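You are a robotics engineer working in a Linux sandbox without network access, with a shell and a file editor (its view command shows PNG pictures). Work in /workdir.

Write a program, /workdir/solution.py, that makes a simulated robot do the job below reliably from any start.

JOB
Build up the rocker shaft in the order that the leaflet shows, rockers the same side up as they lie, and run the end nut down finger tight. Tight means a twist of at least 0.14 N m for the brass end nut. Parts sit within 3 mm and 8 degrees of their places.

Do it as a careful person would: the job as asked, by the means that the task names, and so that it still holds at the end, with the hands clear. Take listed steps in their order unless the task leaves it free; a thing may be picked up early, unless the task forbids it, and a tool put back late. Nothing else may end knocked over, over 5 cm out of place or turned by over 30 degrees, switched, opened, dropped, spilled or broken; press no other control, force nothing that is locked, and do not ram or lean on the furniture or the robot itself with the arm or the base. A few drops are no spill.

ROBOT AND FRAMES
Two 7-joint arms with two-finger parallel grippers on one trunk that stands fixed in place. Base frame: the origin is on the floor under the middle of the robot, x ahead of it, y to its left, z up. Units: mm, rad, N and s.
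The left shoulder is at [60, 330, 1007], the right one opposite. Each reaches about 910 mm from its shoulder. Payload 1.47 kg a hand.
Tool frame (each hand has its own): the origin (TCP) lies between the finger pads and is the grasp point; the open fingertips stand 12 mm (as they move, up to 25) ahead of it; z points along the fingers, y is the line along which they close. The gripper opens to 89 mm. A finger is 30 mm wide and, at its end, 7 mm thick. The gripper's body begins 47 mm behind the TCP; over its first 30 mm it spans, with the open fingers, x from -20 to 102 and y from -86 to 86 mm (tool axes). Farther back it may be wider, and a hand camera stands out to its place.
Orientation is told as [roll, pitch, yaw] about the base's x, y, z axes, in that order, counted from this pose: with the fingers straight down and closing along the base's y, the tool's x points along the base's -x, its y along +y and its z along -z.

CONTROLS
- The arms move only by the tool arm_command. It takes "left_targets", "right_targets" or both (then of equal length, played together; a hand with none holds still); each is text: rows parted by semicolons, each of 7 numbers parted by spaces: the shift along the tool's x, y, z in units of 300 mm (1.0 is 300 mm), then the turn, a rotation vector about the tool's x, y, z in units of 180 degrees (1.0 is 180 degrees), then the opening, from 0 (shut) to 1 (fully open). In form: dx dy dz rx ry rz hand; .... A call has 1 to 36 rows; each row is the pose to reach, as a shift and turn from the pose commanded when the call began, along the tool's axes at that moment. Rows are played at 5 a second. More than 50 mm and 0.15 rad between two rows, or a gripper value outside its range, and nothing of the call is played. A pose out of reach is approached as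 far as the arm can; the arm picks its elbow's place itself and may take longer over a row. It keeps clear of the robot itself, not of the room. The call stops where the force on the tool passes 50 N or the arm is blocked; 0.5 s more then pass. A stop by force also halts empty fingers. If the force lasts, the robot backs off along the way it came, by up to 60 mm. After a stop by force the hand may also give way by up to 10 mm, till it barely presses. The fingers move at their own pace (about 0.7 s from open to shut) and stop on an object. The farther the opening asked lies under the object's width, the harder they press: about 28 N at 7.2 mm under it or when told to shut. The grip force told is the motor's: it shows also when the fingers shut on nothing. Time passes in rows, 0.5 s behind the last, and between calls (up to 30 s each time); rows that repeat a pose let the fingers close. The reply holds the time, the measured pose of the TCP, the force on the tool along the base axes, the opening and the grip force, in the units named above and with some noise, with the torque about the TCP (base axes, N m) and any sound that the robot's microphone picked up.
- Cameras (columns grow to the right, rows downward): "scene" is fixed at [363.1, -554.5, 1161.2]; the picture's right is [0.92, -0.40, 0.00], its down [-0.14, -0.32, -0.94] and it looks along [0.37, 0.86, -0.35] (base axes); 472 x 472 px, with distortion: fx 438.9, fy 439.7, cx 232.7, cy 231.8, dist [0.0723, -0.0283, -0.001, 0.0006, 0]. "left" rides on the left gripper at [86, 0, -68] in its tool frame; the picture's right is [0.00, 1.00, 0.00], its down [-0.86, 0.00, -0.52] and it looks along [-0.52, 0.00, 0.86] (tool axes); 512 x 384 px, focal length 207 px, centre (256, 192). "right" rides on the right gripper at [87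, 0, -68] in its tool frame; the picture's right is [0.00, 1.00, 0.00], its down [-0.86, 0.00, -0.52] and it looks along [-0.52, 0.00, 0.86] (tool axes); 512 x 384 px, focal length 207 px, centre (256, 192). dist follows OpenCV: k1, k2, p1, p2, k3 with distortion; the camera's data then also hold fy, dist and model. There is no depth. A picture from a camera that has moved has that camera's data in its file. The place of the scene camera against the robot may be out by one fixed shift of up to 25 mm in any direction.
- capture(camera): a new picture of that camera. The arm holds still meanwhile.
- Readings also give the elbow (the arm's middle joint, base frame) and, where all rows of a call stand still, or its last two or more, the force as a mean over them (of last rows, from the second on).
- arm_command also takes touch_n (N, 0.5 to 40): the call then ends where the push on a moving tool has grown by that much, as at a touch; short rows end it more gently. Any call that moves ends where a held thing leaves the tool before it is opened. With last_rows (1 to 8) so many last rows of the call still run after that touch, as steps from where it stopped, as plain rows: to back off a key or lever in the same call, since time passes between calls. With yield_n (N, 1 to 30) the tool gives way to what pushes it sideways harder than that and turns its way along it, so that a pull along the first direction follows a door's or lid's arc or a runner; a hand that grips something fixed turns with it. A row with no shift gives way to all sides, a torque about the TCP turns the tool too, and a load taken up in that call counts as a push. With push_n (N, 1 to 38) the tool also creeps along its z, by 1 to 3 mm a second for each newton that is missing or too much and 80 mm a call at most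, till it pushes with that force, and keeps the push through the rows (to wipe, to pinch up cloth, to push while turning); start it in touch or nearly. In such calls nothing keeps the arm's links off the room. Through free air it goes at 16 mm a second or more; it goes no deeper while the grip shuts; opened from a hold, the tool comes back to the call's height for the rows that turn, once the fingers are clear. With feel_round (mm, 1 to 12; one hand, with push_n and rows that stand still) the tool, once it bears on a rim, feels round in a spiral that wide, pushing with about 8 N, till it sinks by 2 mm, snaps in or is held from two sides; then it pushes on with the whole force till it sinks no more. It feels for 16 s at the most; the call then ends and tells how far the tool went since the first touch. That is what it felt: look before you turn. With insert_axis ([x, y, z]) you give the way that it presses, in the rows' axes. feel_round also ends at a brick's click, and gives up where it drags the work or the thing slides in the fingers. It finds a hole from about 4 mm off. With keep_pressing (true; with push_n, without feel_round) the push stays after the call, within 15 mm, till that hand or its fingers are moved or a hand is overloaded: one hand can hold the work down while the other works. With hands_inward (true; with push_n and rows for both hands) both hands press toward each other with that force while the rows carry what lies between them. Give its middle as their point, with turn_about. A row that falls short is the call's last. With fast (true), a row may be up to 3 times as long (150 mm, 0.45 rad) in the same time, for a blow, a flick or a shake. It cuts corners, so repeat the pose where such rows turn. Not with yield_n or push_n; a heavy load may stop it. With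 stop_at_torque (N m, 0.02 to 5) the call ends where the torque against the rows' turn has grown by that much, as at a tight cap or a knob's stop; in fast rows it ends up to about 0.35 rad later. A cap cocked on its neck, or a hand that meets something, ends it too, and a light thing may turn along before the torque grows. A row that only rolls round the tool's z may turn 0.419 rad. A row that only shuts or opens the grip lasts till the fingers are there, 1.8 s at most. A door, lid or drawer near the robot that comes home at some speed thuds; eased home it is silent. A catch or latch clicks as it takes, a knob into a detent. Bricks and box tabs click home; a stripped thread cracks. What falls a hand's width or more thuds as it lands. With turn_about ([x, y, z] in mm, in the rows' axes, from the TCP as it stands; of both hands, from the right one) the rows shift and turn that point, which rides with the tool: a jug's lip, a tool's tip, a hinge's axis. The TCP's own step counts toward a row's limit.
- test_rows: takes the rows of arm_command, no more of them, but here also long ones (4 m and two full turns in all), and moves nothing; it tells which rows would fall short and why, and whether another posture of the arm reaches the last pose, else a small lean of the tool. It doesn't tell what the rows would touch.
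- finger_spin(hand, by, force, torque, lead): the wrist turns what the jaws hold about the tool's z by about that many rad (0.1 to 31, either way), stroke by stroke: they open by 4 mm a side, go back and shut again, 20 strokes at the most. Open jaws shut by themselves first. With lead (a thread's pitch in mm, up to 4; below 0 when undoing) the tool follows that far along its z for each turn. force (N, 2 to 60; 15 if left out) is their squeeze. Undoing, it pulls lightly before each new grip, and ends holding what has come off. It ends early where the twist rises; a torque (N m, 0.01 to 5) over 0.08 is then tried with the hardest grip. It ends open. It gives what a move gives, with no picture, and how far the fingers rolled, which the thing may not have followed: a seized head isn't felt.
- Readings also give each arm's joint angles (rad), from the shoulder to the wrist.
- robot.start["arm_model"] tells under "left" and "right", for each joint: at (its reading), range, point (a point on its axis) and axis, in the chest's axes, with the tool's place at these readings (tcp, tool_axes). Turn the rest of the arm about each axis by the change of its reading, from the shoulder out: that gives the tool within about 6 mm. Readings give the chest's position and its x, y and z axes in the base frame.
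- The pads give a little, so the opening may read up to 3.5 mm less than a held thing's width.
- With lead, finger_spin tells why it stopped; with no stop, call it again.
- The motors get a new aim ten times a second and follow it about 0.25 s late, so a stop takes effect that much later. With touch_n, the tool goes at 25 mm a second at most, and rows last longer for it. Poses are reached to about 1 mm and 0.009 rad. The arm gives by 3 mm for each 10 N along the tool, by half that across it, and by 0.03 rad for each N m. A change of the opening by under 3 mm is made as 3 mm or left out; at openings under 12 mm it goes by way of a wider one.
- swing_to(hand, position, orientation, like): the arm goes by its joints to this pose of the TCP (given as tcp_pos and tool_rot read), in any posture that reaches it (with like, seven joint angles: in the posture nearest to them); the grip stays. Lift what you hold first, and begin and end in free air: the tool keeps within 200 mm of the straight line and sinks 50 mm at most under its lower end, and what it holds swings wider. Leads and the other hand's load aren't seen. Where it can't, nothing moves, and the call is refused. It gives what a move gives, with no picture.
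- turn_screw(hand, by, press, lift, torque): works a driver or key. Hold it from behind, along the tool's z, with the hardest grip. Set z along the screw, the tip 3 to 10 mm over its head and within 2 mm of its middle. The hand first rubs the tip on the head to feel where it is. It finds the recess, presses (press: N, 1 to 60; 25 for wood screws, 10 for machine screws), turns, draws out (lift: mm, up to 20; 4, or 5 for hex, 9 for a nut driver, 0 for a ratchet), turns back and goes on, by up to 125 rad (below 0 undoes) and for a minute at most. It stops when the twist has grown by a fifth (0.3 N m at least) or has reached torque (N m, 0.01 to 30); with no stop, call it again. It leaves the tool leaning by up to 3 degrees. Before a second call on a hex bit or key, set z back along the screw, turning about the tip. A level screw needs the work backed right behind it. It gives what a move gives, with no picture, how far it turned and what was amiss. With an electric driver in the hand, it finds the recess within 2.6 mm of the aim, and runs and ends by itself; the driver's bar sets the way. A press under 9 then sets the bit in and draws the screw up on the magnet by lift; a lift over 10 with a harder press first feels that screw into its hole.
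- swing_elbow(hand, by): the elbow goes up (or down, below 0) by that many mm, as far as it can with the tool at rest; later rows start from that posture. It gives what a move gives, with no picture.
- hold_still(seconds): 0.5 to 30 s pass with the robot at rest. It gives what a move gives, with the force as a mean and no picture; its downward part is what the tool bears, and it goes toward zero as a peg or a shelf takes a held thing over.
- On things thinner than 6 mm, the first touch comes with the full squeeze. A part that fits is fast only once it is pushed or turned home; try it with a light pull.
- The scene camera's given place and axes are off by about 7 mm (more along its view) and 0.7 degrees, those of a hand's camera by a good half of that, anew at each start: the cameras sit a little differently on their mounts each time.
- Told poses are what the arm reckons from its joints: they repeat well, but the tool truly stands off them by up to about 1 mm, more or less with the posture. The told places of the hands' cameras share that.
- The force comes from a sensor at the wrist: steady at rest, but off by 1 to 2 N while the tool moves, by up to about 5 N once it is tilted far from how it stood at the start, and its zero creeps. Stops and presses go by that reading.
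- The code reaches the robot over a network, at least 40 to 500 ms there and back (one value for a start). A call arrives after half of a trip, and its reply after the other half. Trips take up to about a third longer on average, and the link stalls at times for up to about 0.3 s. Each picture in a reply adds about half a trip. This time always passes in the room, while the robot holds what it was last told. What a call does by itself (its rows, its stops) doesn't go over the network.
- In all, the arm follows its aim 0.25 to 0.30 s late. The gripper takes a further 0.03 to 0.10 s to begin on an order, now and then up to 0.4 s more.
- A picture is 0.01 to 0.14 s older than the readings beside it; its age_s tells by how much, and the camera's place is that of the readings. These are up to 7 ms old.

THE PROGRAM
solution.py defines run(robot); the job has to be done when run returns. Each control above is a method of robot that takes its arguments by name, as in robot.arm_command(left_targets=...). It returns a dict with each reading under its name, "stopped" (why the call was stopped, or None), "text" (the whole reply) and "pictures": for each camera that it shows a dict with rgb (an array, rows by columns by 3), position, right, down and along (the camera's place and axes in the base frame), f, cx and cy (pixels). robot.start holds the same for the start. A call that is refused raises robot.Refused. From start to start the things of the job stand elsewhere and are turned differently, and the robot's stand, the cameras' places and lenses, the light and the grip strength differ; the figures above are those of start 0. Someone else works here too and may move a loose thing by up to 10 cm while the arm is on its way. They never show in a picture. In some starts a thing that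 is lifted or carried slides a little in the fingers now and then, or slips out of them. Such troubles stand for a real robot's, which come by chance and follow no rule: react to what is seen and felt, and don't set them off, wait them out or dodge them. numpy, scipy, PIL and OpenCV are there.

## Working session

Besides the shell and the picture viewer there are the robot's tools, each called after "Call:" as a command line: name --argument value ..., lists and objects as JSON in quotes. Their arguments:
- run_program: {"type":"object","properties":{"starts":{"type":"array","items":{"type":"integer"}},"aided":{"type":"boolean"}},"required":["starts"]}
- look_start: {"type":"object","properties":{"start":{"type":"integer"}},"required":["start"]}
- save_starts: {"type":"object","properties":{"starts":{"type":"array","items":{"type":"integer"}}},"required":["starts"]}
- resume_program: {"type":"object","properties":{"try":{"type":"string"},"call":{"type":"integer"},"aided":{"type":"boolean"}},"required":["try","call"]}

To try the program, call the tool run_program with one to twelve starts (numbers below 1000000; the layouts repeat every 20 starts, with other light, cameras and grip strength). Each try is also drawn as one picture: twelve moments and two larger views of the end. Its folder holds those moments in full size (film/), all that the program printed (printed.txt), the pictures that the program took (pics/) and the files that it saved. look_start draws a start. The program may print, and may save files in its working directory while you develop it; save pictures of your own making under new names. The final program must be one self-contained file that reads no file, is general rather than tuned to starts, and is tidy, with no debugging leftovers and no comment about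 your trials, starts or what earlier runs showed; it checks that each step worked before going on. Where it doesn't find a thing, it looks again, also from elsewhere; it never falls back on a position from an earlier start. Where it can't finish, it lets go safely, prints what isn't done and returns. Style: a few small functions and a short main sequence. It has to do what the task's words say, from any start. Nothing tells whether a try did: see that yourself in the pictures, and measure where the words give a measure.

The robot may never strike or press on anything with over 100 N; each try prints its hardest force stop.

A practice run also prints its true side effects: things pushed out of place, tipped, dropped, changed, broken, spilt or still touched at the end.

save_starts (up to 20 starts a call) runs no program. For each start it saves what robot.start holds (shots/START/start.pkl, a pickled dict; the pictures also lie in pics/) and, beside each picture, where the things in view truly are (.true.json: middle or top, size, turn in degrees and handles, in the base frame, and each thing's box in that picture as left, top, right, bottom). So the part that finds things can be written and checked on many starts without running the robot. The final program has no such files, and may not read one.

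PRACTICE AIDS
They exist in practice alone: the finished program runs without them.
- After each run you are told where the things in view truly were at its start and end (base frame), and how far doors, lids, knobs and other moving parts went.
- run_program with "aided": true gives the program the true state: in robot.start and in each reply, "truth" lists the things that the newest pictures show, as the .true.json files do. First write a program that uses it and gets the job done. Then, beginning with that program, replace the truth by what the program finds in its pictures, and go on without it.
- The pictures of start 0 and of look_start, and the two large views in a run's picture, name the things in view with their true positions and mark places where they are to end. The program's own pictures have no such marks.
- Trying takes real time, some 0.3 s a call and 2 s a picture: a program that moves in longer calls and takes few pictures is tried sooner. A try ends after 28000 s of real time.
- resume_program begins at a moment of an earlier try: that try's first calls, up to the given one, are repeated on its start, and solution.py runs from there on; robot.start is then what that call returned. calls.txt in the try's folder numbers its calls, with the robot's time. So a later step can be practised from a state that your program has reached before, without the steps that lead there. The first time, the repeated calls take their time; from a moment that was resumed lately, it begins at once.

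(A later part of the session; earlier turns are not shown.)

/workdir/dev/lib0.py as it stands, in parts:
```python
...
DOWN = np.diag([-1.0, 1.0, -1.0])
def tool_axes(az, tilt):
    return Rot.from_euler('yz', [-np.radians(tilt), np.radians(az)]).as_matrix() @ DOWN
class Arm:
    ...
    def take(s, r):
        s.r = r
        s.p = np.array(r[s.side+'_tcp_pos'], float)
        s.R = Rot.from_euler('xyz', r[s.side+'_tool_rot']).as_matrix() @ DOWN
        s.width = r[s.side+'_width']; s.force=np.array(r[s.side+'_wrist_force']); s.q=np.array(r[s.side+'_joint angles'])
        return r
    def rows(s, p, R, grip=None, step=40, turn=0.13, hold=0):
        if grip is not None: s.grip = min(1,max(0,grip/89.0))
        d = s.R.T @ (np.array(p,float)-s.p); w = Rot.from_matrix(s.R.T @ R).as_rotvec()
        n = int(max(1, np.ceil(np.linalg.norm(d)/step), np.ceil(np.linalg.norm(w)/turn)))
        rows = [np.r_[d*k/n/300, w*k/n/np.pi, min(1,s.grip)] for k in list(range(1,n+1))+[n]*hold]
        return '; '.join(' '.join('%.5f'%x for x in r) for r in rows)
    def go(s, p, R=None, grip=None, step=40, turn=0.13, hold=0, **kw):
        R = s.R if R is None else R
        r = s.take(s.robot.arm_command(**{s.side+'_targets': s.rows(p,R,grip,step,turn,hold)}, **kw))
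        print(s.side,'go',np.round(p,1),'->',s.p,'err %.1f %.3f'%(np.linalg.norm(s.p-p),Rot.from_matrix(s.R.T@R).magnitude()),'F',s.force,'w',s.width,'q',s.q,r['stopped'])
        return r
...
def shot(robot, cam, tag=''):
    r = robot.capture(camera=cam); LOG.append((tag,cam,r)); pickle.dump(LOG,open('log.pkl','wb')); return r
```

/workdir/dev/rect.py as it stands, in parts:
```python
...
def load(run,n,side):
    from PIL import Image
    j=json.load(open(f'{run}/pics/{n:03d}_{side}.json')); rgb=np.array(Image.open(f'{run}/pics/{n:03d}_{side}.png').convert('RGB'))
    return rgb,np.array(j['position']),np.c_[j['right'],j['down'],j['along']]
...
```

View /workdir/runs/004_start12/film.png

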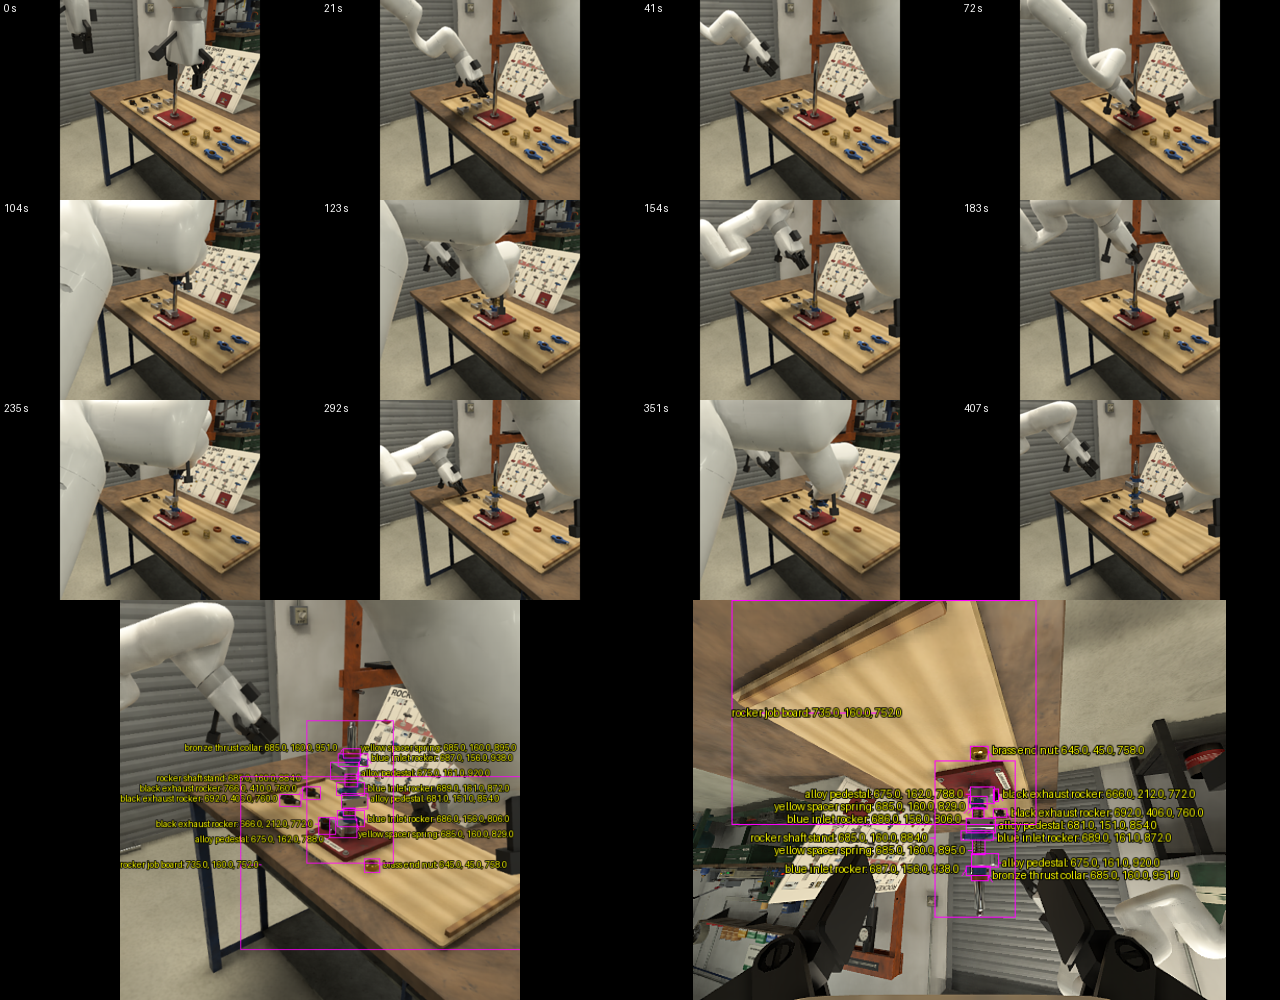

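```bash
cd /workdir; cat > dev/e4.py <<'EOF'
import time
def swing(A,p,R,like):
    r=A.take(A.robot.swing_to(hand=A.side,position=[float(x) for x in p],orientation=[float(x) for x in Rot.from_matrix(R@DOWN).as_euler('xyz')],like=like)); print('swing',A.p,A.q,r['stopped'])
def still(A):
    r=A.take(A.robot.hold_still(seconds=0.6)); return r
def dirv(a): return np.array([np.cos(np.radians(a)),np.sin(np.radians(a)),0])
T=40; AHEAD=8.5; DEPTH=29.0
def hub(t):
    c=np.array(t['centre']); y=t['yaw']
    if 'rocker' in t['name']: c=c-5*dirv(y)-0.5*dirv(y+90)
    if 'pedestal' in t['name']: c=c+9*dirv(y+90)
    c[2]=t['foot_top_z'][0]; return c
def truth(robot,cam,name):
    r=shot(robot,cam); return [t for t in r['truth'] if name in t['name']]
def inhand(A,name,tag,az,up,fresh=False):
    ts=truth(A.robot,A.side,name) if fresh else [t for t in A.r['truth'] if name in t['name']]
    if not ts: print('INHAND none'); return
    t=min(ts,key=lambda t:np.linalg.norm(t['centre']-A.p)); d=hub(t)-A.p
    print('INHAND',tag,'t',A.r['t'],'ahead %.1f side %.1f down %.1f'%(d@dirv(az)-AHEAD,d@dirv(az+90),-d[2]-DEPTH-up),'yaw',t['yaw'],'tilt',t['tilt'],'w',A.width,A.r[A.side+'_finger_force'],t['centre'],A.r['stopped'] and A.r['stopped'][:70])
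def run(robot):
    L,Rr=Arm(robot,'left'),Arm(robot,'right')
    swing(L,[600,350,950],tool_axes(-40,T),[-0.3,.5,.1,1.8,.7,.7,1.5])
    swing(Rr,[600,-150,950],tool_axes(68,T),[0.1,.6,.3,1.8,.7,.5,1.5])
    S=np.array([685.,160,0]); top=778
    seq=[('black',L,-70,28,16,1.5),('pedestal',L,-8,30,20,1.5),('blue',Rr,68,28,16,1.5),('spring',Rr,55,25,30,8)]*3
    seq[-1]=('collar',Rr,55,31,10,1.0)
    for name,A,az,w,h,up in seq:
        print('=====',name,time.strftime('%X'))
        cand=[t for t in truth(robot,A.side,name) if t['centre'][2]<768 and np.hypot(t['centre'][0]-685,t['centre'][1]-160)>40]
        t=min(cand,key=lambda t:t['centre'][0]); t0=t
        da=(t['yaw']+90) if name in('black','blue','pedestal') else 0
        R=tool_axes(az+da,T); p=hub(t)-AHEAD*dirv(az+da)+[0,0,DEPTH+up]
        A.go(p+[0,0,50],R,grip=w+16,hold=1)
        t=min(truth(robot,A.side,name),key=lambda u:np.linalg.norm(np.array(u['centre'])-t['centre']))
        if t['centre']!=t0['centre']: print('MOVED',t0,t)
        da=(t['yaw']+90) if name in('black','blue','pedestal') else 0
        R=tool_axes(az+da,T); p=hub(t)-AHEAD*dirv(az+da)+[0,0,DEPTH+up]
        if t['centre']!=t0['centre']: A.go(p+[0,0,50],R,hold=1)
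        A.go(p,R,step=15,hold=1)
        A.go(p,R,grip=0); inhand(A,name,'grip',az+da,up)
        A.go(p+[0,0,50],R); inhand(A,name,'lift',az+da,up)
        R=tool_axes(az,T); q=S-AHEAD*dirv(az)+[0,0,DEPTH+up]
        A.go(q-60*dirv(az)+[0,0,810],R); inhand(A,name,'carry',az,up)
        A.go(q-60*dirv(az)+[0,0,1022],R); inhand(A,name,'rise',az,up)
        A.go(q+[0,0,1019],R,hold=1); inhand(A,name,'over',az,up,True)
        if A.width<15:
            print('LOST',truth(robot,'scene',name))
        else:
            r=A.go(q+[0,0,990],R,touch_n=3,step=3); print('INSERT bottom at',A.p[2]-DEPTH-up,A.force)
            if r['stopped']:
                ax=A.R.T@[0,0,-1]
                r=A.take(robot.arm_command(**{A.side+'_targets':A.rows(A.p,A.R,hold=0)},push_n=4,feel_round=4,insert_axis=[float(x) for x in ax]))
                print('FEEL',(A.p-q).round(1),A.force,A.r['t'],r['stopped'])
                q[:2]=A.p[:2]
            if A.p[2]-q[2]>top+12: A.go(q+[0,0,top+10],R,step=15)
            A.go(q+[0,0,top],R,step=3,touch_n=8); print('SEAT bottom at',A.p[2]-DEPTH-up,'expected',top,A.force,A.width); inhand(A,name,'seat',az,up,True)
            top+=h
        A.go(A.p,A.R,grip=w+14)
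        A.go(A.p-50*dirv(az)+[0,0,30],A.R)
        A.go([600,350,950] if A is L else [600,-150,950],tool_axes(-40 if A is L else 68,T),grip=89)
    print('=====',time.strftime('%X'))
    for t in sorted(truth(robot,'left',''),key=lambda t:t['centre'][2]): print('END',t['name'],t['centre'],t['yaw'],t['tilt'])
    print('done'+' '*2500)
EOF
cat dev/lib0.py dev/e4.py > solution.py
```

```text
(no output)
```

Call:
run_program --starts '[12,3]' --aided true

```text
start 12: the program ran to its end; ended at 290 s after 206 calls; force stops 0; side effects: none; picture: runs/005_start12/film.png
truly, at the start (base frame, mm): black exhaust rocker middle [692.0, 406.0, 760.0], turned -82.0 degrees; alloy pedestal middle [700.0, 304.0, 762.0], turned -86.0 degrees; blue inlet rocker middle [767.0, -109.0, 760.0], turned -85.0 degrees; yellow spacer spring middle [620.0, -20.0, 767.0], turned -90.0 degrees; black exhaust rocker middle [621.0, 410.0, 760.0], turned -96.0 degrees; alloy pedestal middle [780.0, 311.0, 762.0], turned -95.0 degrees; blue inlet rocker middle [691.0, -105.0, 760.0], turned -98.0 degrees; yellow spacer spring middle [690.0, -20.0, 767.0], turned -90.0 degrees; black exhaust rocker middle [766.0, 410.0, 760.0], turned -94.0 degrees; alloy pedestal middle [620.0, 305.0, 762.0], turned -90.0 degrees; blue inlet rocker middle [622.0, -109.0, 760.0], turned -86.0 degrees; bronze thrust collar middle [765.0, -10.0, 757.0], turned -90.0 degrees; brass end nut middle [645.0, 45.0, 758.0], turned -90.0 degrees; rocker shaft stand middle [685.0, 160.0, 884.0], turned -90.0 degrees; rocker job board middle [735.0, 160.0, 752.0], turned -90.0 degrees
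truly, at the end (base frame, mm): black exhaust rocker middle [692.0, 406.0, 760.0], turned -82.0 degrees; alloy pedestal middle [688.0, 151.0, 870.0], turned 15.0 degrees; blue inlet rocker middle [718.0, 70.0, 764.0], turned 43.0 degrees; yellow spacer spring middle [685.0, 161.0, 845.0], turned 22.0 degrees; black exhaust rocker middle [687.0, 156.0, 786.0], turned -83.0 degrees; alloy pedestal middle [676.0, 163.0, 936.0], turned -107.0 degrees; blue inlet rocker middle [689.0, 163.0, 888.0], turned 15.0 degrees; yellow spacer spring middle [685.0, 161.0, 911.0], turned 9.0 degrees; black exhaust rocker middle [766.0, 411.0, 760.0], turned -94.0 degrees; alloy pedestal middle [677.0, 156.0, 804.0], turned -60.0 degrees; blue inlet rocker middle [689.0, 163.0, 822.0], turned 23.0 degrees; bronze thrust collar middle [686.0, 160.0, 951.0], turned -97.0 degrees; brass end nut middle [645.0, 45.0, 758.0], turned -90.0 degrees; rocker shaft stand middle [685.0, 160.0, 884.0], turned -90.0 degrees; rocker job board middle [735.0, 160.0, 752.0], turned -90.0 degrees

start 3: the program ran to its end; ended at 342 s after 209 calls; force stops 0; side effects: none; picture: runs/005_start3/film.png
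truly, at the start (base frame, mm): black exhaust rocker middle [692.0, 405.0, 760.0], turned -82.0 degrees; alloy pedestal middle [700.0, 304.0, 762.0], turned -86.0 degrees; blue inlet rocker middle [767.0, -110.0, 760.0], turned -85.0 degrees; yellow spacer spring middle [620.0, -20.0, 767.0], turned -90.0 degrees; black exhaust rocker middle [621.0, 410.0, 760.0], turned -96.0 degrees; alloy pedestal middle [780.0, 311.0, 762.0], turned -95.0 degrees; blue inlet rocker middle [691.0, -105.0, 760.0], turned -98.0 degrees; yellow spacer spring middle [690.0, -20.0, 767.0], turned -90.0 degrees; black exhaust rocker middle [766.0, 410.0, 760.0], turned -94.0 degrees; alloy pedestal middle [620.0, 305.0, 762.0], turned -90.0 degrees; blue inlet rocker middle [622.0, -110.0, 760.0], turned -86.0 degrees; bronze thrust collar middle [765.0, -10.0, 757.0], turned -90.0 degrees; brass end nut middle [645.0, 45.0, 758.0], turned -90.0 degrees; rocker shaft stand middle [685.0, 160.0, 884.0], turned -90.0 degrees; rocker job board middle [735.0, 160.0, 752.0], turned -90.0 degrees
truly, at the end (base frame, mm): black exhaust rocker middle [692.0, 405.0, 760.0], turned -82.0 degrees; alloy pedestal middle [683.0, 150.0, 840.0], turned -11.0 degrees; blue inlet rocker middle [688.0, 155.0, 894.0], turned -79.0 degrees; yellow spacer spring middle [919.0, 283.0, 755.0], turned 179.0 degrees; black exhaust rocker middle [686.0, 155.0, 786.0], turned -85.0 degrees; alloy pedestal middle [676.0, 162.0, 876.0], turned -103.0 degrees; blue inlet rocker middle [690.0, 161.0, 858.0], turned 5.0 degrees; yellow spacer spring middle [690.0, -20.0, 767.0], turned -90.0 degrees; black exhaust rocker middle [766.0, 410.0, 760.0], turned -94.0 degrees; alloy pedestal middle [679.0, 153.0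, 804.0], turned -42.0 degrees; blue inlet rocker middle [689.0, 162.0, 822.0], turned 16.0 degrees; bronze thrust collar middle [685.0, 159.0, 907.0], turned -103.0 degrees; brass end nut middle [646.0, 45.0, 758.0], turned -91.0 degrees; rocker shaft stand middle [685.0, 160.0, 884.0], turned -90.0 degrees; rocker job board middle [735.0, 160.0, 752.0], turned -90.0 degrees
```

```bash
cd /workdir; for d in runs/005* runs/006*; do echo $d; grep -E "=====|INHAND|INSERT|FEEL|SEAT|LOST|MOVED|END" $d/printed.txt | cut -c1-170 | head -60; done
```

```text
runs/005_start12
===== black 15:26:27
INHAND grip t 15.6 ahead -0.6 side 1.6 down -0.1 yaw -97.0 tilt 0 w 27.5 28.2 [623.0, 411.0, 760.0] None
INHAND lift t 16.7 ahead -0.5 side 1.1 down -0.3 yaw -96.0 tilt 0 w 27.5 28.0 [621.0, 411.0, 810.0] None
INHAND carry t 18.5 ahead -0.3 side 1.3 down -0.3 yaw -90.0 tilt 1 w 27.5 27.8 [667.0, 213.0, 818.0] None
INHAND rise t 20.4 ahead -0.6 side 1.4 down 0.1 yaw -91.0 tilt 1 w 27.5 27.7 [665.0, 212.0, 1030.0] None
INHAND over t 21.6 ahead -0.5 side 1.1 down 0.2 yaw -90.0 tilt 0 w 27.5 28.0 [687.0, 155.0, 1028.0] None
INSERT bottom at 988.8 [ 0.6 -1.6 -0.9]
SEAT bottom at 777.7 expected 778 [-0.3 -0.1 -0.7] 27.2
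INHAND seat t 29.7 ahead -0.3 side 1.7 down -0.3 yaw -91.0 tilt 0 w 27.2 27.9 [687.0, 156.0, 786.0] None
===== pedestal 15:27:07
MOVED {'name': 'alloy pedestal', 'centre': [620.0, 305.0, 762.0], 'size': [54.0, 48.0, 20.0], 'yaw': -90.0, 'tilt': 0, 'foot_top_z': [752.0, 772.0]} {'name': 'alloy pedes
INHAND grip t 40.2 ahead -6.0 side 0.3 down 0.8 yaw -124.0 tilt 0 w 29.5 28.1 [620.0, 366.0, 762.0] None
INHAND lift t 41.3 ahead -5.7 side 0.5 down 0.9 yaw -124.0 tilt 0 w 29.5 28.0 [619.0, 364.0, 810.0] None
INHAND carry t 42.9 ahead -5.7 side -0.0 down 1.0 yaw -105.0 tilt 0 w 29.5 27.9 [612.0, 172.0, 820.0] None
INHAND rise t 44.8 ahead -6.6 side 0.1 down 2.2 yaw -102.0 tilt 2 w 29.2 28.0 [610.0, 172.0, 1031.0] None
INHAND over t 46.0 ahead -6.4 side 0.5 down 1.7 yaw -102.0 tilt 2 w 29.2 28.1 [670.0, 163.0, 1028.0] None
INSERT bottom at 1015.0999999999999 [ 0.8 -1.   0. ]
FEEL [ 1.7000e+00 -1.0000e+00  1.0059e+03] [ 0.5 -0.6  0.3] 51.2 stopped in row 1 (left hand): it sank and bears again, or is held from two sides; the commanded pose is n
SEAT bottom at 798.9 expected 794 [-0.5 -1.1 -0.7] 29.2
INHAND seat t 56.4 ahead -6.2 side 0.1 down 1.9 yaw -101.0 tilt 2 w 29.2 28.0 [675.0, 162.0, 808.0] stopped in row 5 (left hand): the force on the tool changed by as much
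===== blue 15:28:04
INHAND grip t 65.7 ahead -0.9 side -0.9 down 0.4 yaw -86.0 tilt 0 w 27.2 27.8 [623.0, -110.0, 760.0] None
INHAND lift t 66.8 ahead -0.9 side -1.0 down 0.2 yaw -86.0 tilt 1 w 27.2 27.8 [622.0, -111.0, 810.0] None
INHAND carry t 69.5 ahead -1.4 side -1.0 down 0.8 yaw -90.0 tilt 1 w 27.2 28.4 [664.0, 97.0, 817.0] None
INHAND rise t 72.2 ahead -1.1 side -0.1 down 0.0 yaw -90.0 tilt 1 w 27.2 28.1 [663.0, 99.0, 1030.0] None
INHAND over t 73.5 ahead -1.1 side -0.5 down 0.8 yaw -90.0 tilt 1 w 27.2 28.0 [685.0, 154.0, 1027.0] None
INSERT bottom at 1003.5 [ 0.7  1.2 -0.1]
FEEL [7.000e-01 1.700e+00 9.237e+02] [-0.3 -0.2 -0.9] 84.4 None
SEAT bottom at 814.3 expected 814 [-1.5  0.5  0.4] 27.2
INHAND seat t 87.9 ahead -0.9 side -1.2 down 0.3 yaw -90.0 tilt 0 w 27.2 27.9 [687.0, 155.0, 822.0] None
===== spring 15:29:01
INHAND grip t 97.2 ahead -0.2 side 0.1 down 0.4 yaw -90.0 tilt 0 w 25.2 27.5 [620.0, -20.0, 767.0] None
INHAND lift t 98.6 ahead -0.3 side 0.5 down 0.5 yaw -90.0 tilt 1 w 25.2 27.5 [619.0, -20.0, 815.0] None
INHAND carry t 100.2 ahead -0.7 side 0.3 down 0.1 yaw -90.0 tilt 0 w 25.2 27.9 [650.0, 110.0, 825.0] None
INHAND rise t 102.2 ahead -0.5 side 0.3 down 0.9 yaw -90.0 tilt 1 w 25.2 28.1 [650.0, 111.0, 1037.0] None
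INHAND over t 103.6 ahead -0.1 side 0.2 down 0.5 yaw -90.0 tilt 0 w 25.2 27.9 [685.0, 160.0, 1034.0] None
INSERT bottom at 989.9000000000001 [-0.5 -0.1  0. ]
SEAT bottom at 830.5 expected 830 [-0.6  0.   0.7] 25.2
INHAND seat t 110.5 ahead 0.2 side -0.4 down 0.5 yaw -90.0 tilt 0 w 25.2 28.1 [685.0, 160.0, 845.0] None
===== black 15:29:32
INHAND grip t 120.4 ahead -1.8 side 15.4 down 54.7 yaw -82.0 tilt 0 w 0.0 22.6 [692.0, 406.0, 760.0] None
INHAND lift t 121.2 ahead -1.7 side 15.2 down 54.6 yaw -82.0 tilt 0 w 0.0 22.4 [692.0, 406.0, 760.0] None
INHAND carry t 122.9 ahead 60.7 side 1.7 down 31.5 yaw -83.0 tilt 0 w 0.0 21.6 [687.0, 156.0, 786.0] None
INHAND rise t 124.7 ahead 60.1 side 3.3 down 185.3 yaw -83.0 tilt 0 w 0.0 21.6 [687.0, 156.0, 786.0] None
INHAND over t 125.5 ahead 57.8 side 4.4 down 186.7 yaw -83.0 tilt 0 w 0.0 22.3 [687.0, 156.0, 786.0] None
LOST [{'name': 'black exhaust rocker', 'centre': [692.0, 406.0, 760.0], 'size': [67.0, 29.0, 16.0], 'yaw': -82.0, 'tilt': 0, 'foot_top_z': [752.0, 768.0]}, {'name': 'blac
===== pedestal 15:29:45
INHAND grip t 135.4 ahead -0.7 side 0.3 down 0.2 yaw -91.0 tilt 0 w 29.2 28.0 [699.0, 306.0, 762.0] None
INHAND lift t 136.4 ahead -0.8 side 0.6 down 0.4 yaw -91.0 tilt 0 w 29.2 28.0 [699.0, 305.0, 811.0] None
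INHAND carry t 138.0 ahead -0.1 side 0.9 down 0.2 yaw -95.0 tilt 1 w 29.2 27.7 [617.0, 170.0, 819.0] None
INHAND rise t 139.8 ahead -0.2 side 0.4 down 0.3 yaw -96.0 tilt 0 w 29.2 27.7 [616.0, 170.0, 1032.0] None
INHAND over t 141.0 ahead -0.0 side 0.7 down 0.2 yaw -95.0 tilt 0 w 29.2 27.9 [676.0, 162.0, 1029.0] None
INSERT bottom at 990.3 [-0.8 -1.  -0.4]
SEAT bottom at 860.5 expected 860 [-3.9 -1.4  0.5] 29.2
INHAND seat t 147.7 ahead 0.0 side 0.7 down 0.5 yaw -95.0 tilt 1 w 29.2 28.2 [676.0, 161.0, 870.0] None
===== blue 15:30:31
INHAND grip t 157.1 ahead 0.7 side -0.5 down 0.1 yaw -99.0 tilt 1 w 27.5 28.0 [691.0, -104.0, 760.0] None
INHAND lift t 158.3 ahead 0.6 side -0.9 down 0.7 yaw -99.0 tilt 1 w 27.5 27.5 [692.0, -106.0, 810.0] None
INHAND carry t 161.0 ahead 0.3 side -0.5 down 0.1 yaw -91.0 tilt 1 w 27.5 28.5 [664.0, 99.0, 819.0] None
INHAND rise t 163.6 ahead 0.2 side -0.9 down 0.2 yaw -91.0 tilt 1 w 27.5 27.7 [663.0, 101.0, 1030.0] None
runs/005_start3
===== black 15:26:26
MOVED {'name': 'black exhaust rocker', 'centre': [621.0, 410.0, 760.0], 'size': [67.0, 29.0, 16.0], 'yaw': -96.0, 'tilt': 0, 'foot_top_z': [752.0, 768.0]} {'name': 'black
INHAND grip t 14.4 ahead 0.2 side 0.9 down 0.3 yaw -98.0 tilt 1 w 27.2 22.3 [644.0, 431.0, 760.0] None
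INHAND lift t 15.5 ahead -0.0 side 0.8 down 1.1 yaw -98.0 tilt 1 w 27.2 22.2 [643.0, 431.0, 809.0] None
INHAND carry t 17.5 ahead 0.3 side 0.6 down 0.7 yaw -91.0 tilt 1 w 27.2 22.0 [666.0, 211.0, 818.0] None
INHAND rise t 19.4 ahead 0.4 side 1.0 down 0.7 yaw -91.0 tilt 1 w 27.2 21.7 [665.0, 212.0, 1029.0] None
INHAND over t 20.6 ahead -0.5 side 1.0 down 0.7 yaw -91.0 tilt 1 w 27.2 22.1 [686.0, 156.0, 1028.0] None
INSERT bottom at 1003.7 [ 0.  -0.2 -0.8]
FEEL [ 1.000e-01 -8.000e-01  9.239e+02] [ 0.  -0.1 -0.6] 35.5 None
SEAT bottom at 778.2 expected 778 [0.1 0.3 0. ] 27.2
INHAND seat t 39.5 ahead -0.2 side 0.7 down 0.2 yaw -91.0 tilt 0 w 27.2 21.9 [686.0, 155.0, 786.0] None
===== pedestal 15:27:32
INHAND grip t 48.9 ahead 0.3 side -0.5 down 0.9 yaw -96.0 tilt 0 w 29.1 21.7 [621.0, 305.0, 762.0] None
INHAND lift t 50.0 ahead 0.1 side -0.4 down 0.4 yaw -96.0 tilt 0 w 29.1 21.9 [619.0, 306.0, 810.0] None
INHAND carry t 51.4 ahead 0.1 side 0.1 down 1.4 yaw -96.0 tilt 0 w 29.1 21.9 [618.0, 171.0, 819.0] None
INHAND rise t 53.2 ahead 0.3 side 0.1 down 0.6 yaw -96.0 tilt 0 w 29.1 21.5 [616.0, 168.0, 1032.0] None
INHAND over t 54.5 ahead -0.0 side -0.2 down 0.6 yaw -96.0 tilt 0 w 29.1 21.5 [676.0, 161.0, 1028.0] None
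INSERT bottom at 1003.8 [-1.4  0.  -0.8]
FEEL [-2.000e-01  0.000e+00  9.244e+02] [-0.1 -0.2 -0.2] 69.4 None
SEAT bottom at 794.7 expected 794 [-0.5 -0.2  2.5] 29.1
INHAND seat t 73.3 ahead 0.3 side 0.5 down 0.7 yaw -96.0 tilt 0 w 29.1 21.8 [676.0, 161.0, 804.0] None
===== blue 15:28:42
INHAND grip t 83.1 ahead 0.2 side -0.8 down 0.0 yaw -88.0 tilt 0 w 27.6 22.2 [623.0, -110.0, 760.0] None
INHAND lift t 84.2 ahead 0.3 side -0.5 down -0.4 yaw -88.0 tilt 0 w 27.6 22.3 [622.0, -111.0, 811.0] None
INHAND carry t 86.8 ahead 0.1 side -0.4 down -0.2 yaw -92.0 tilt 0 w 27.6 22.2 [664.0, 99.0, 818.0] None
INHAND rise t 89.5 ahead -0.5 side -1.2 down 2.8 yaw -91.0 tilt 4 w 27.2 21.8 [663.0, 99.0, 1029.0] None
INHAND over t 90.8 ahead -0.0 side -0.7 down 2.2 yaw -91.0 tilt 4 w 27.2 21.8 [686.0, 154.0, 1026.0] None
INSERT bottom at 991.8 [-0.7  2.4 -1.3]
SEAT bottom at 814.8 expected 814 [2.  5.3 1. ] 27.2
INHAND seat t 98.9 ahead -0.4 side -0.8 down 1.8 yaw -91.0 tilt 3 w 27.2 22.6 [686.0, 155.0, 823.0] None
===== spring 15:29:25
INHAND grip t 109.9 ahead -0.4 side -0.2 down 0.2 yaw -90.0 tilt 0 w 25.2 21.7 [620.0, -21.0, 767.0] None
INHAND lift t 111.1 ahead -2.0 side -0.8 down -0.2 yaw -94.0 tilt 1 w 24.8 21.9 [619.0, -22.0, 817.0] None
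INHAND carry t 112.7 ahead -1.6 side -0.4 down 12.8 yaw -95.0 tilt 1 w 24.8 22.4 [650.0, 110.0, 813.0] None
INHAND rise t 114.5 ahead -2.4 side -0.1 down 12.0 yaw -95.0 tilt 1 w 24.8 21.9 [649.0, 108.0, 1023.0] None
INHAND over t 115.7 ahead -9.9 side -0.6 down 16.0 yaw -88.0 tilt 40 w 24.8 21.4 [680.0, 151.0, 1028.0] None
INSERT bottom at 1021.4000000000001 [-0.5  1.   0.1]
FEEL [  -1.9   -4.5 1013.5] [-1.2  0.4  1.1] 124.3 stopped in row 1 (right hand): it sank and bears again, or is held from two sides; the commanded pose is now the measur
SEAT bottom at 829.6 expected 830 [-1.2  1.3  0.4] 24.4
INHAND seat t 128.9 ahead -17.4 side -0.9 down -4.4 yaw -94.0 tilt 0 w 24.4 21.9 [674.0, 141.0, 849.0] None
===== black 15:30:25
INHAND grip t 138.7 ahead -2.2 side 14.2 down 57.3 yaw -82.0 tilt 0 w 0.0 17.1 [692.0, 405.0, 760.0] None
INHAND lift t 139.5 ahead -2.2 side 14.2 down 57.3 yaw -82.0 tilt 0 w 0.0 16.6 [692.0, 405.0, 760.0] None
INHAND carry t 141.3 ahead 58.3 side 2.1 down 32.2 yaw -85.0 tilt 0 w 0.0 17.1 [687.0, 156.0, 786.0] None
INHAND rise t 143.0 ahead 59.8 side 2.4 down 185.5 yaw -85.0 tilt 0 w 0.0 17.5 [687.0, 156.0, 786.0] None
INHAND over t 143.8 ahead 58.8 side 2.9 down 187.2 yaw -85.0 tilt 0 w 0.0 17.0 [687.0, 156.0, 786.0] None
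LOST [{'name': 'black exhaust rocker', 'centre': [692.0, 405.0, 760.0], 'size': [67.0, 29.0, 16.0], 'yaw': -82.0, 'tilt': 0, 'foot_top_z': [752.0, 768.0]}, {'name': 'blac
===== pedestal 15:30:37
INHAND grip t 153.8 ahead 0.0 side -0.4 down -0.6 yaw -92.0 tilt 0 w 29.1 22.3 [700.0, 305.0, 763.0] None
INHAND lift t 154.9 ahead -0.3 side -0.5 down -0.6 yaw -92.0 tilt 0 w 29.1 21.8 [700.0, 305.0, 812.0] None
INHAND carry t 156.5 ahead -0.1 side -0.1 down -0.7 yaw -96.0 tilt 0 w 29.1 21.9 [616.0, 170.0, 821.0] None
INHAND rise t 158.4 ahead 0.1 side -0.4 down 1.7 yaw -97.0 tilt 4 w 29.1 21.8 [617.0, 169.0, 1032.0] None
INHAND over t 159.6 ahead -0.4 side -0.3 down 2.0 yaw -97.0 tilt 4 w 29.1 21.8 [676.0, 161.0, 1030.0] None
INSERT bottom at 1004.2 [ 0.3 -0.2 -0.4]
FEEL [-4.000e-01  0.000e+00  9.867e+02] [ 1.6 -0.7 -3.2] 165.6 stopped in row 1 (left hand): it sank and bears again, or is held from two sides; the commanded pose is now
SEAT bottom at 859.9 expected 860 [ 0.6 -0.5 -0.1] 28.8
INHAND seat t 169.3 ahead 0.2 side -0.3 down 3.9 yaw -98.0 tilt 2 w 28.8 22.0 [676.0, 161.0, 867.0] None
===== blue 15:31:17
INHAND grip t 178.6 ahead -1.4 side -0.4 down -0.1 yaw -100.0 tilt 1 w 27.6 21.8 [691.0, -107.0, 760.0] None
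INHAND lift t 179.8 ahead -1.1 side -1.1 down -0.4 yaw -100.0 tilt 1 w 27.6 21.8 [691.0, -107.0, 811.0] None
runs/006*grep: runs/006*/printed.txt: No such file or directory
```

```bash
cd /workdir; grep -A6 "===== black 15:29:32" runs/005_start12/printed.txt | cut -c1-330; grep -B3 -A4 "MOVED" runs/005_start12/printed.txt | cut -c1-400;  for d in runs/005*; do echo $d; grep -E "=====|INHAND (rise|seat)|LOST|MOVED|END" $d/printed.txt | cut -c1-150 | tail -38 | grep -v ===== | grep -v END; done; python3 - <<'EOF'
import pickle
l=pickle.load(open('/workdir/runs/005_start3/log.pkl','rb'))
for i,(tag,cam,r) in enumerate(l[:26]):
    print(i,cam,[(t['name'][:5],int(t['centre'][2]),int(t['yaw'])) for t in sorted(r['truth'],key=lambda t:t['centre'][2]) if t['centre'][2]>775 and 'stand' not in t['name']])
EOF
```

```text
===== black 15:29:32
left go [686.8 418.4 832.5] -> [673.7 409.4 847.7] err 22.0 0.056 F [-0.7 -0.1  0. ] w 44.5 q [-0.614  1.599  1.976  0.583  1.831 -1.431 -1.082] None
left go [686.8 418.4 782.5] -> [673.6 409.6 840.9] err 60.5 0.047 F [ 0.1 -0.7  0.1] w 44.5 q [-0.571  1.646  2.171  0.538  1.641 -1.489 -1.11 ] None
left go [686.8 418.4 782.5] -> [674.1 409.6 837.2] err 56.8 0.049 F [-0.2  0.   0.4] w 0.0 q [-0.562  1.646  2.169  0.517  1.641 -1.484 -1.122] None
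INHAND grip t 120.4 ahead -1.8 side 15.4 down 54.7 yaw -82.0 tilt 0 w 0.0 22.6 [692.0, 406.0, 760.0] None
left go [686.8 418.4 832.5] -> [674.2 409.7 837.1] err 16.0 0.049 F [-0.7 -0.3  0.1] w 0.0 q [-0.548  1.639  2.18   0.483  1.634 -1.487 -1.141] None
INHAND lift t 121.2 ahead -1.7 side 15.2 down 54.6 yaw -82.0 tilt 0 w 0.0 22.4 [692.0, 406.0, 760.0] None
left go [600 350 950] -> [598.9 350.3 950.1] err 1.1 0.003 F [-0.2  0.2  0.3] w 88.7 q [ 0.066  0.031 -0.234  2.227  0.99   0.63   1.525] None
===== pedestal 15:27:07
left go [620.6 306.2 832.5] -> [621.8 305.  832.2] err 1.7 0.008 F [-0.1 -1.3 -0.5] w 46.1 q [ 0.284  0.368 -0.127  2.093  2.136  0.024  1.045] None
MOVED {'name': 'alloy pedestal', 'centre': [620.0, 305.0, 762.0], 'size': [54.0, 48.0, 20.0], 'yaw': -90.0, 'tilt': 0, 'foot_top_z': [752.0, 772.0]} {'name': 'alloy pedestal', 'centre': [624.0, 360.0, 762.0], 'size': [54.0, 48.0, 20.0], 'yaw': -109.0, 'tilt': 0, 'foot_top_z': [752.0, 772.0]}
left go [624.9 360.9 832.5] -> [624.5 361.7 832.7] err 0.9 0.006 F [ 0.5 -0.9 -0.1] w 46.1 q [ 0.028  0.33  -0.115  2.171  1.543  0.379  1.187] None
left go [624.9 360.9 782.5] -> [625.  360.9 782.8] err 0.3 0.003 F [ 0.1 -0.6  0. ] w 46.1 q [ 0.012  0.459 -0.096  2.121  1.747  0.379  0.976] None
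left go [624.9 360.9 782.5] -> [625.1 361.8 783.3] err 1.2 0.004 F [-0.9  0.6  2.8] w 29.5 q [ 0.01   0.457 -0.098  2.121  1.724  0.384  0.991] None
INHAND grip t 40.2 ahead -6.0 side 0.3 down 0.8 yaw -124.0 tilt 0 w 29.5 28.1 [620.0, 366.0, 762.0] None
runs/005_start12
LOST [{'name': 'black exhaust rocker', 'centre': [692.0, 406.0, 760.0], 'size': [67.0, 29.0, 16.0], 'yaw': -82.0, 'tilt': 0, 'foot_top_z': [752.0, 768
INHAND rise t 139.8 ahead -0.2 side 0.4 down 0.3 yaw -96.0 tilt 0 w 29.2 27.7 [616.0, 170.0, 1032.0] None
INHAND seat t 147.7 ahead 0.0 side 0.7 down 0.5 yaw -95.0 tilt 1 w 29.2 28.2 [676.0, 161.0, 870.0] None
INHAND rise t 163.6 ahead 0.2 side -0.9 down 0.2 yaw -91.0 tilt 1 w 27.5 27.7 [663.0, 101.0, 1030.0] None
INHAND seat t 171.3 ahead -0.0 side -0.1 down 0.4 yaw -91.0 tilt 1 w 27.5 27.9 [686.0, 155.0, 889.0] None
INHAND rise t 185.9 ahead -0.1 side 0.5 down 3.9 yaw -92.0 tilt 1 w 24.8 27.4 [650.0, 111.0, 1033.0] None
INHAND seat t 197.5 ahead -0.6 side 0.7 down 3.4 yaw -95.0 tilt 1 w 24.8 28.0 [685.0, 161.0, 911.0] stopped in row 3 (right hand): the force on the to
INHAND rise t 211.1 ahead 59.5 side 2.6 down 189.0 yaw -83.0 tilt 0 w 0.0 22.7 [687.0, 156.0, 786.0] None
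LOST [{'name': 'black exhaust rocker', 'centre': [692.0, 406.0, 760.0], 'size': [67.0, 29.0, 16.0], 'yaw': -82.0, 'tilt': 0, 'foot_top_z': [752.0, 768
INHAND rise t 229.0 ahead -2.0 side 0.7 down 0.3 yaw -95.0 tilt 0 w 29.2 28.0 [616.0, 168.0, 1032.0] None
INHAND seat t 236.7 ahead -1.1 side 0.4 down 0.2 yaw -95.0 tilt 0 w 29.2 28.2 [675.0, 161.0, 936.0] None
INHAND rise t 251.1 ahead -4.2 side 0.1 down 23.5 yaw -98.0 tilt 43 w 27.5 27.9 [661.0, 96.0, 1028.0] None
INHAND seat t 262.5 ahead -16.2 side -1.2 down 17.0 yaw 65.0 tilt 95 w 26.5 28.3 [679.0, 143.0, 966.0] stopped in row 5 (right hand): the force on the
INHAND rise t 278.3 ahead -0.3 side -0.4 down 0.0 yaw -91.0 tilt 0 w 31.1 28.1 [650.0, 113.0, 1027.0] None
INHAND seat t 285.0 ahead 0.2 side -0.0 down -0.1 yaw -92.0 tilt 0 w 31.1 28.2 [685.0, 160.0, 967.0] None
runs/005_start3
LOST [{'name': 'black exhaust rocker', 'centre': [692.0, 405.0, 760.0], 'size': [67.0, 29.0, 16.0], 'yaw': -82.0, 'tilt': 0, 'foot_top_z': [752.0, 768
INHAND rise t 158.4 ahead 0.1 side -0.4 down 1.7 yaw -97.0 tilt 4 w 29.1 21.8 [617.0, 169.0, 1032.0] None
INHAND seat t 169.3 ahead 0.2 side -0.3 down 3.9 yaw -98.0 tilt 2 w 28.8 22.0 [676.0, 161.0, 867.0] None
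INHAND rise t 184.2 ahead -1.4 side -1.3 down 2.5 yaw -91.0 tilt 4 w 27.2 21.7 [665.0, 98.0, 1029.0] None
INHAND seat t 202.9 ahead -1.6 side -0.6 down 1.1 yaw -91.0 tilt 3 w 27.2 22.4 [686.0, 155.0, 889.0] None
INHAND rise t 219.9 ahead 0.2 side -0.6 down 1.1 yaw 144.0 tilt 90 w 25.6 22.4 [649.0, 111.0, 1036.0] None
INHAND seat t 244.4 ahead 20.0 side -0.7 down -25.1 yaw 148.0 tilt 0 w 24.8 22.1 [697.0, 177.0, 936.0] None
INHAND rise t 258.5 ahead 59.5 side 1.9 down 186.9 yaw -85.0 tilt 0 w 0.0 18.0 [686.0, 156.0, 786.0] None
LOST [{'name': 'black exhaust rocker', 'centre': [692.0, 405.0, 760.0], 'size': [67.0, 29.0, 16.0], 'yaw': -82.0, 'tilt': 0, 'foot_top_z': [752.0, 768
INHAND rise t 273.3 ahead 0.1 side -0.4 down 0.0 yaw -96.0 tilt 0 w 29.1 21.7 [617.0, 169.0, 1033.0] None
INHAND seat t 286.7 ahead 0.8 side -0.7 down -0.6 yaw -97.0 tilt 0 w 29.1 22.1 [676.0, 160.0, 936.0] None
INHAND rise t 300.9 ahead -0.6 side -0.4 down 13.4 yaw -95.0 tilt 21 w 27.6 22.3 [663.0, 99.0, 1030.0] None
INHAND seat t 314.2 ahead -6.8 side -1.1 down 3.0 yaw -83.0 tilt 2 w 26.8 21.8 [687.0, 155.0, 954.0] None
INHAND rise t 330.8 ahead 0.2 side -0.4 down 0.5 yaw -91.0 tilt 0 w 31.2 22.1 [651.0, 109.0, 1027.0] None
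INHAND seat t 337.5 ahead -0.1 side -0.2 down 0.1 yaw -91.0 tilt 1 w 31.2 22.2 [685.0, 160.0, 967.0] None
0 left []
1 left []
2 left [('rocke', 873, -84), ('black', 1028, -91)]
3 left [('black', 786, -91), ('rocke', 873, -84)]
4 left [('black', 786, -85)]
5 left [('black', 786, -85)]
6 left [('black', 786, -85), ('rocke', 873, -84), ('alloy', 1028, -96)]
7 left [('black', 786, -85), ('alloy', 804, -96), ('rocke', 873, -84)]
8 right [('black', 786, -85), ('alloy', 804, -99)]
9 right [('black', 786, -85), ('alloy', 804, -99), ('rocke', 873, -84)]
10 right [('black', 786, -85), ('alloy', 804, -99), ('rocke', 873, -84), ('blue ', 1026, -91)]
11 right [('black', 786, -85), ('alloy', 804, -99), ('blue ', 823, -91), ('rocke', 873, -84)]
12 right [('black', 786, -85), ('alloy', 804, -99), ('blue ', 822, -91)]
13 right [('black', 786, -85), ('alloy', 804, -99), ('blue ', 822, -91), ('rocke', 873, -84)]
14 right [('black', 786, -85), ('alloy', 804, -99), ('blue ', 822, -91), ('rocke', 873, -84), ('yello', 1028, -88)]
15 right [('black', 786, -85), ('alloy', 804, -99), ('blue ', 822, -91), ('yello', 849, -94), ('rocke', 873, -84)]
16 left [('black', 786, -85), ('alloy', 804, -99), ('blue ', 822, -91)]
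17 left [('black', 786, -85), ('alloy', 804, -99), ('blue ', 822, -91)]
18 left [('black', 786, -85), ('alloy', 804, -99), ('blue ', 822, -91), ('rocke', 873, -84)]
19 scene [('black', 786, -85), ('alloy', 804, -99), ('blue ', 822, -91), ('rocke', 873, -84)]
20 left [('black', 786, -85), ('alloy', 804, -99), ('blue ', 822, -91)]
21 left [('black', 786, -85), ('alloy', 804, -99), ('blue ', 822, -91), ('rocke', 873, -84)]
22 left [('black', 786, -85), ('alloy', 804, -60), ('blue ', 822, -55), ('rocke', 873, -84), ('alloy', 1030, -97)]
23 left [('black', 786, -85), ('alloy', 804, -60), ('blue ', 822, -55), ('alloy', 867, -98), ('rocke', 873, -84)]
24 right [('black', 786, -85), ('alloy', 804, -60), ('blue ', 822, -56), ('alloy', 840, -104)]
25 right [('black', 786, -85), ('alloy', 804, -60), ('blue ', 822, -56), ('alloy', 840, -104), ('rocke', 873, -84)]
```

```bash
cd /workdir; cat > dev/e5.py <<'EOF'
import time
def swing(A,p,R,like):
    r=A.take(A.robot.swing_to(hand=A.side,position=[float(x) for x in p],orientation=[float(x) for x in Rot.from_matrix(R@DOWN).as_euler('xyz')],like=like))
def dirv(a): return np.array([np.cos(np.radians(a)),np.sin(np.radians(a)),0])
def hub(t):
    c=np.array(t['centre']); y=t['yaw']
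    if 'rocker' in t['name']: c=c-5*dirv(y)-0.5*dirv(y+90)
    c[2]=t['foot_top_z'][0]; return c
def run(robot):
    A=Arm(robot,'right')
    swing(A,[560,-100,1000],tool_axes(20,0),[0.1,.3,.3,1.8,.3,1,2.5])
    r=shot(robot,'right'); names=[t['name'] for t in r['truth']]
    idx=[i for i,t in enumerate(r['truth']) if any(k in t['name'] for k in('blue','spring','collar')) and t['centre'][0]<770]
    n=0
    for rep in range(3):
      for i in idx:
        t=A.r['truth'][i] if n else r['truth'][i]
        if t['tilt']>5 or not(600<t['centre'][0]<780) or not -130<t['centre'][1]<40: continue
        rocker='rocker' in t['name']
        if rocker and abs(t['yaw']+90)>25: continue
        n+=1
        T=40; AHEAD=6; DEPTH=29+1.2
        swing(A,[620,-100,900],tool_axes(60,T),[0.0,.5,.3,1.9,.8,.5,1.5])
        for k in range(2):
            t=A.r['truth'][i]; az=68+t['yaw']+90 if rocker else 75
            R=tool_axes(az,T); p=hub(t)-AHEAD*dirv(az)+[0,0,DEPTH+(0 if rocker else 3*('spring' in t['name']))]
            if k==0 or np.linalg.norm(A.p-p-[0,0,50])>4: A.go(p+[0,0,50],R,grip=45)
        A.go(p,R,step=15); A.go(p,R,grip=0)
        def rel(): 
            t=A.r['truth'][i]; d=t['centre']-A.p; return np.array([d@dirv(az),d@dirv(az+90),d[2]]),t
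        r0,_=rel(); t0=A.r['t']; last=r0; print('CYCLE',n,t['name'],'t',t0,'w',A.width,A.r['right_finger_force'])
        path=[[0,0,40],[0,0,80],[0,0,140],[0,0,200],[0,0,270],[0,50,270],[0,0,150],[0,0,30]] if rep!=1 else [[0,0,35],[-30,0,35],[-30,80,35],[0,0,35],[0,0,150],[0,0,270],[0,0,30]]
        for d in path:
            A.go(p+d,R); rr,t=rel()
            if np.linalg.norm(rr-last)>1.8 or A.r['stopped']: print('  SLIDE at',d,'dt %.1f'%(A.r['t']-t0),(rr-last).round(1),'tilt',t['tilt'],'yaw',t['yaw'],'w',A.width,(A.r['stopped'] or '')[:60],[l for l in A.r['text'].split('\n') if 'sound' in l or 'thud' in l])
            last=rr
            if A.width<15: break
        if A.width<15:
            A.take(robot.hold_still(seconds=1.5)); t=A.r['truth'][i]; print('  DROPPED from',A.p,'rests',t['centre'],t['yaw'],t['tilt'])
        else:
            A.go(p,R,touch_n=4,step=5)
        A.go(A.p,R,grip=45); A.go(A.p+[0,0,50],R)
        t=A.r['truth'][i]; print('  BACK',t['centre'],t['yaw'],t['tilt'])
    print('done'+' '*2500)
EOF
cat dev/lib0.py dev/e5.py > solution.py
```

```text
(no output)
```

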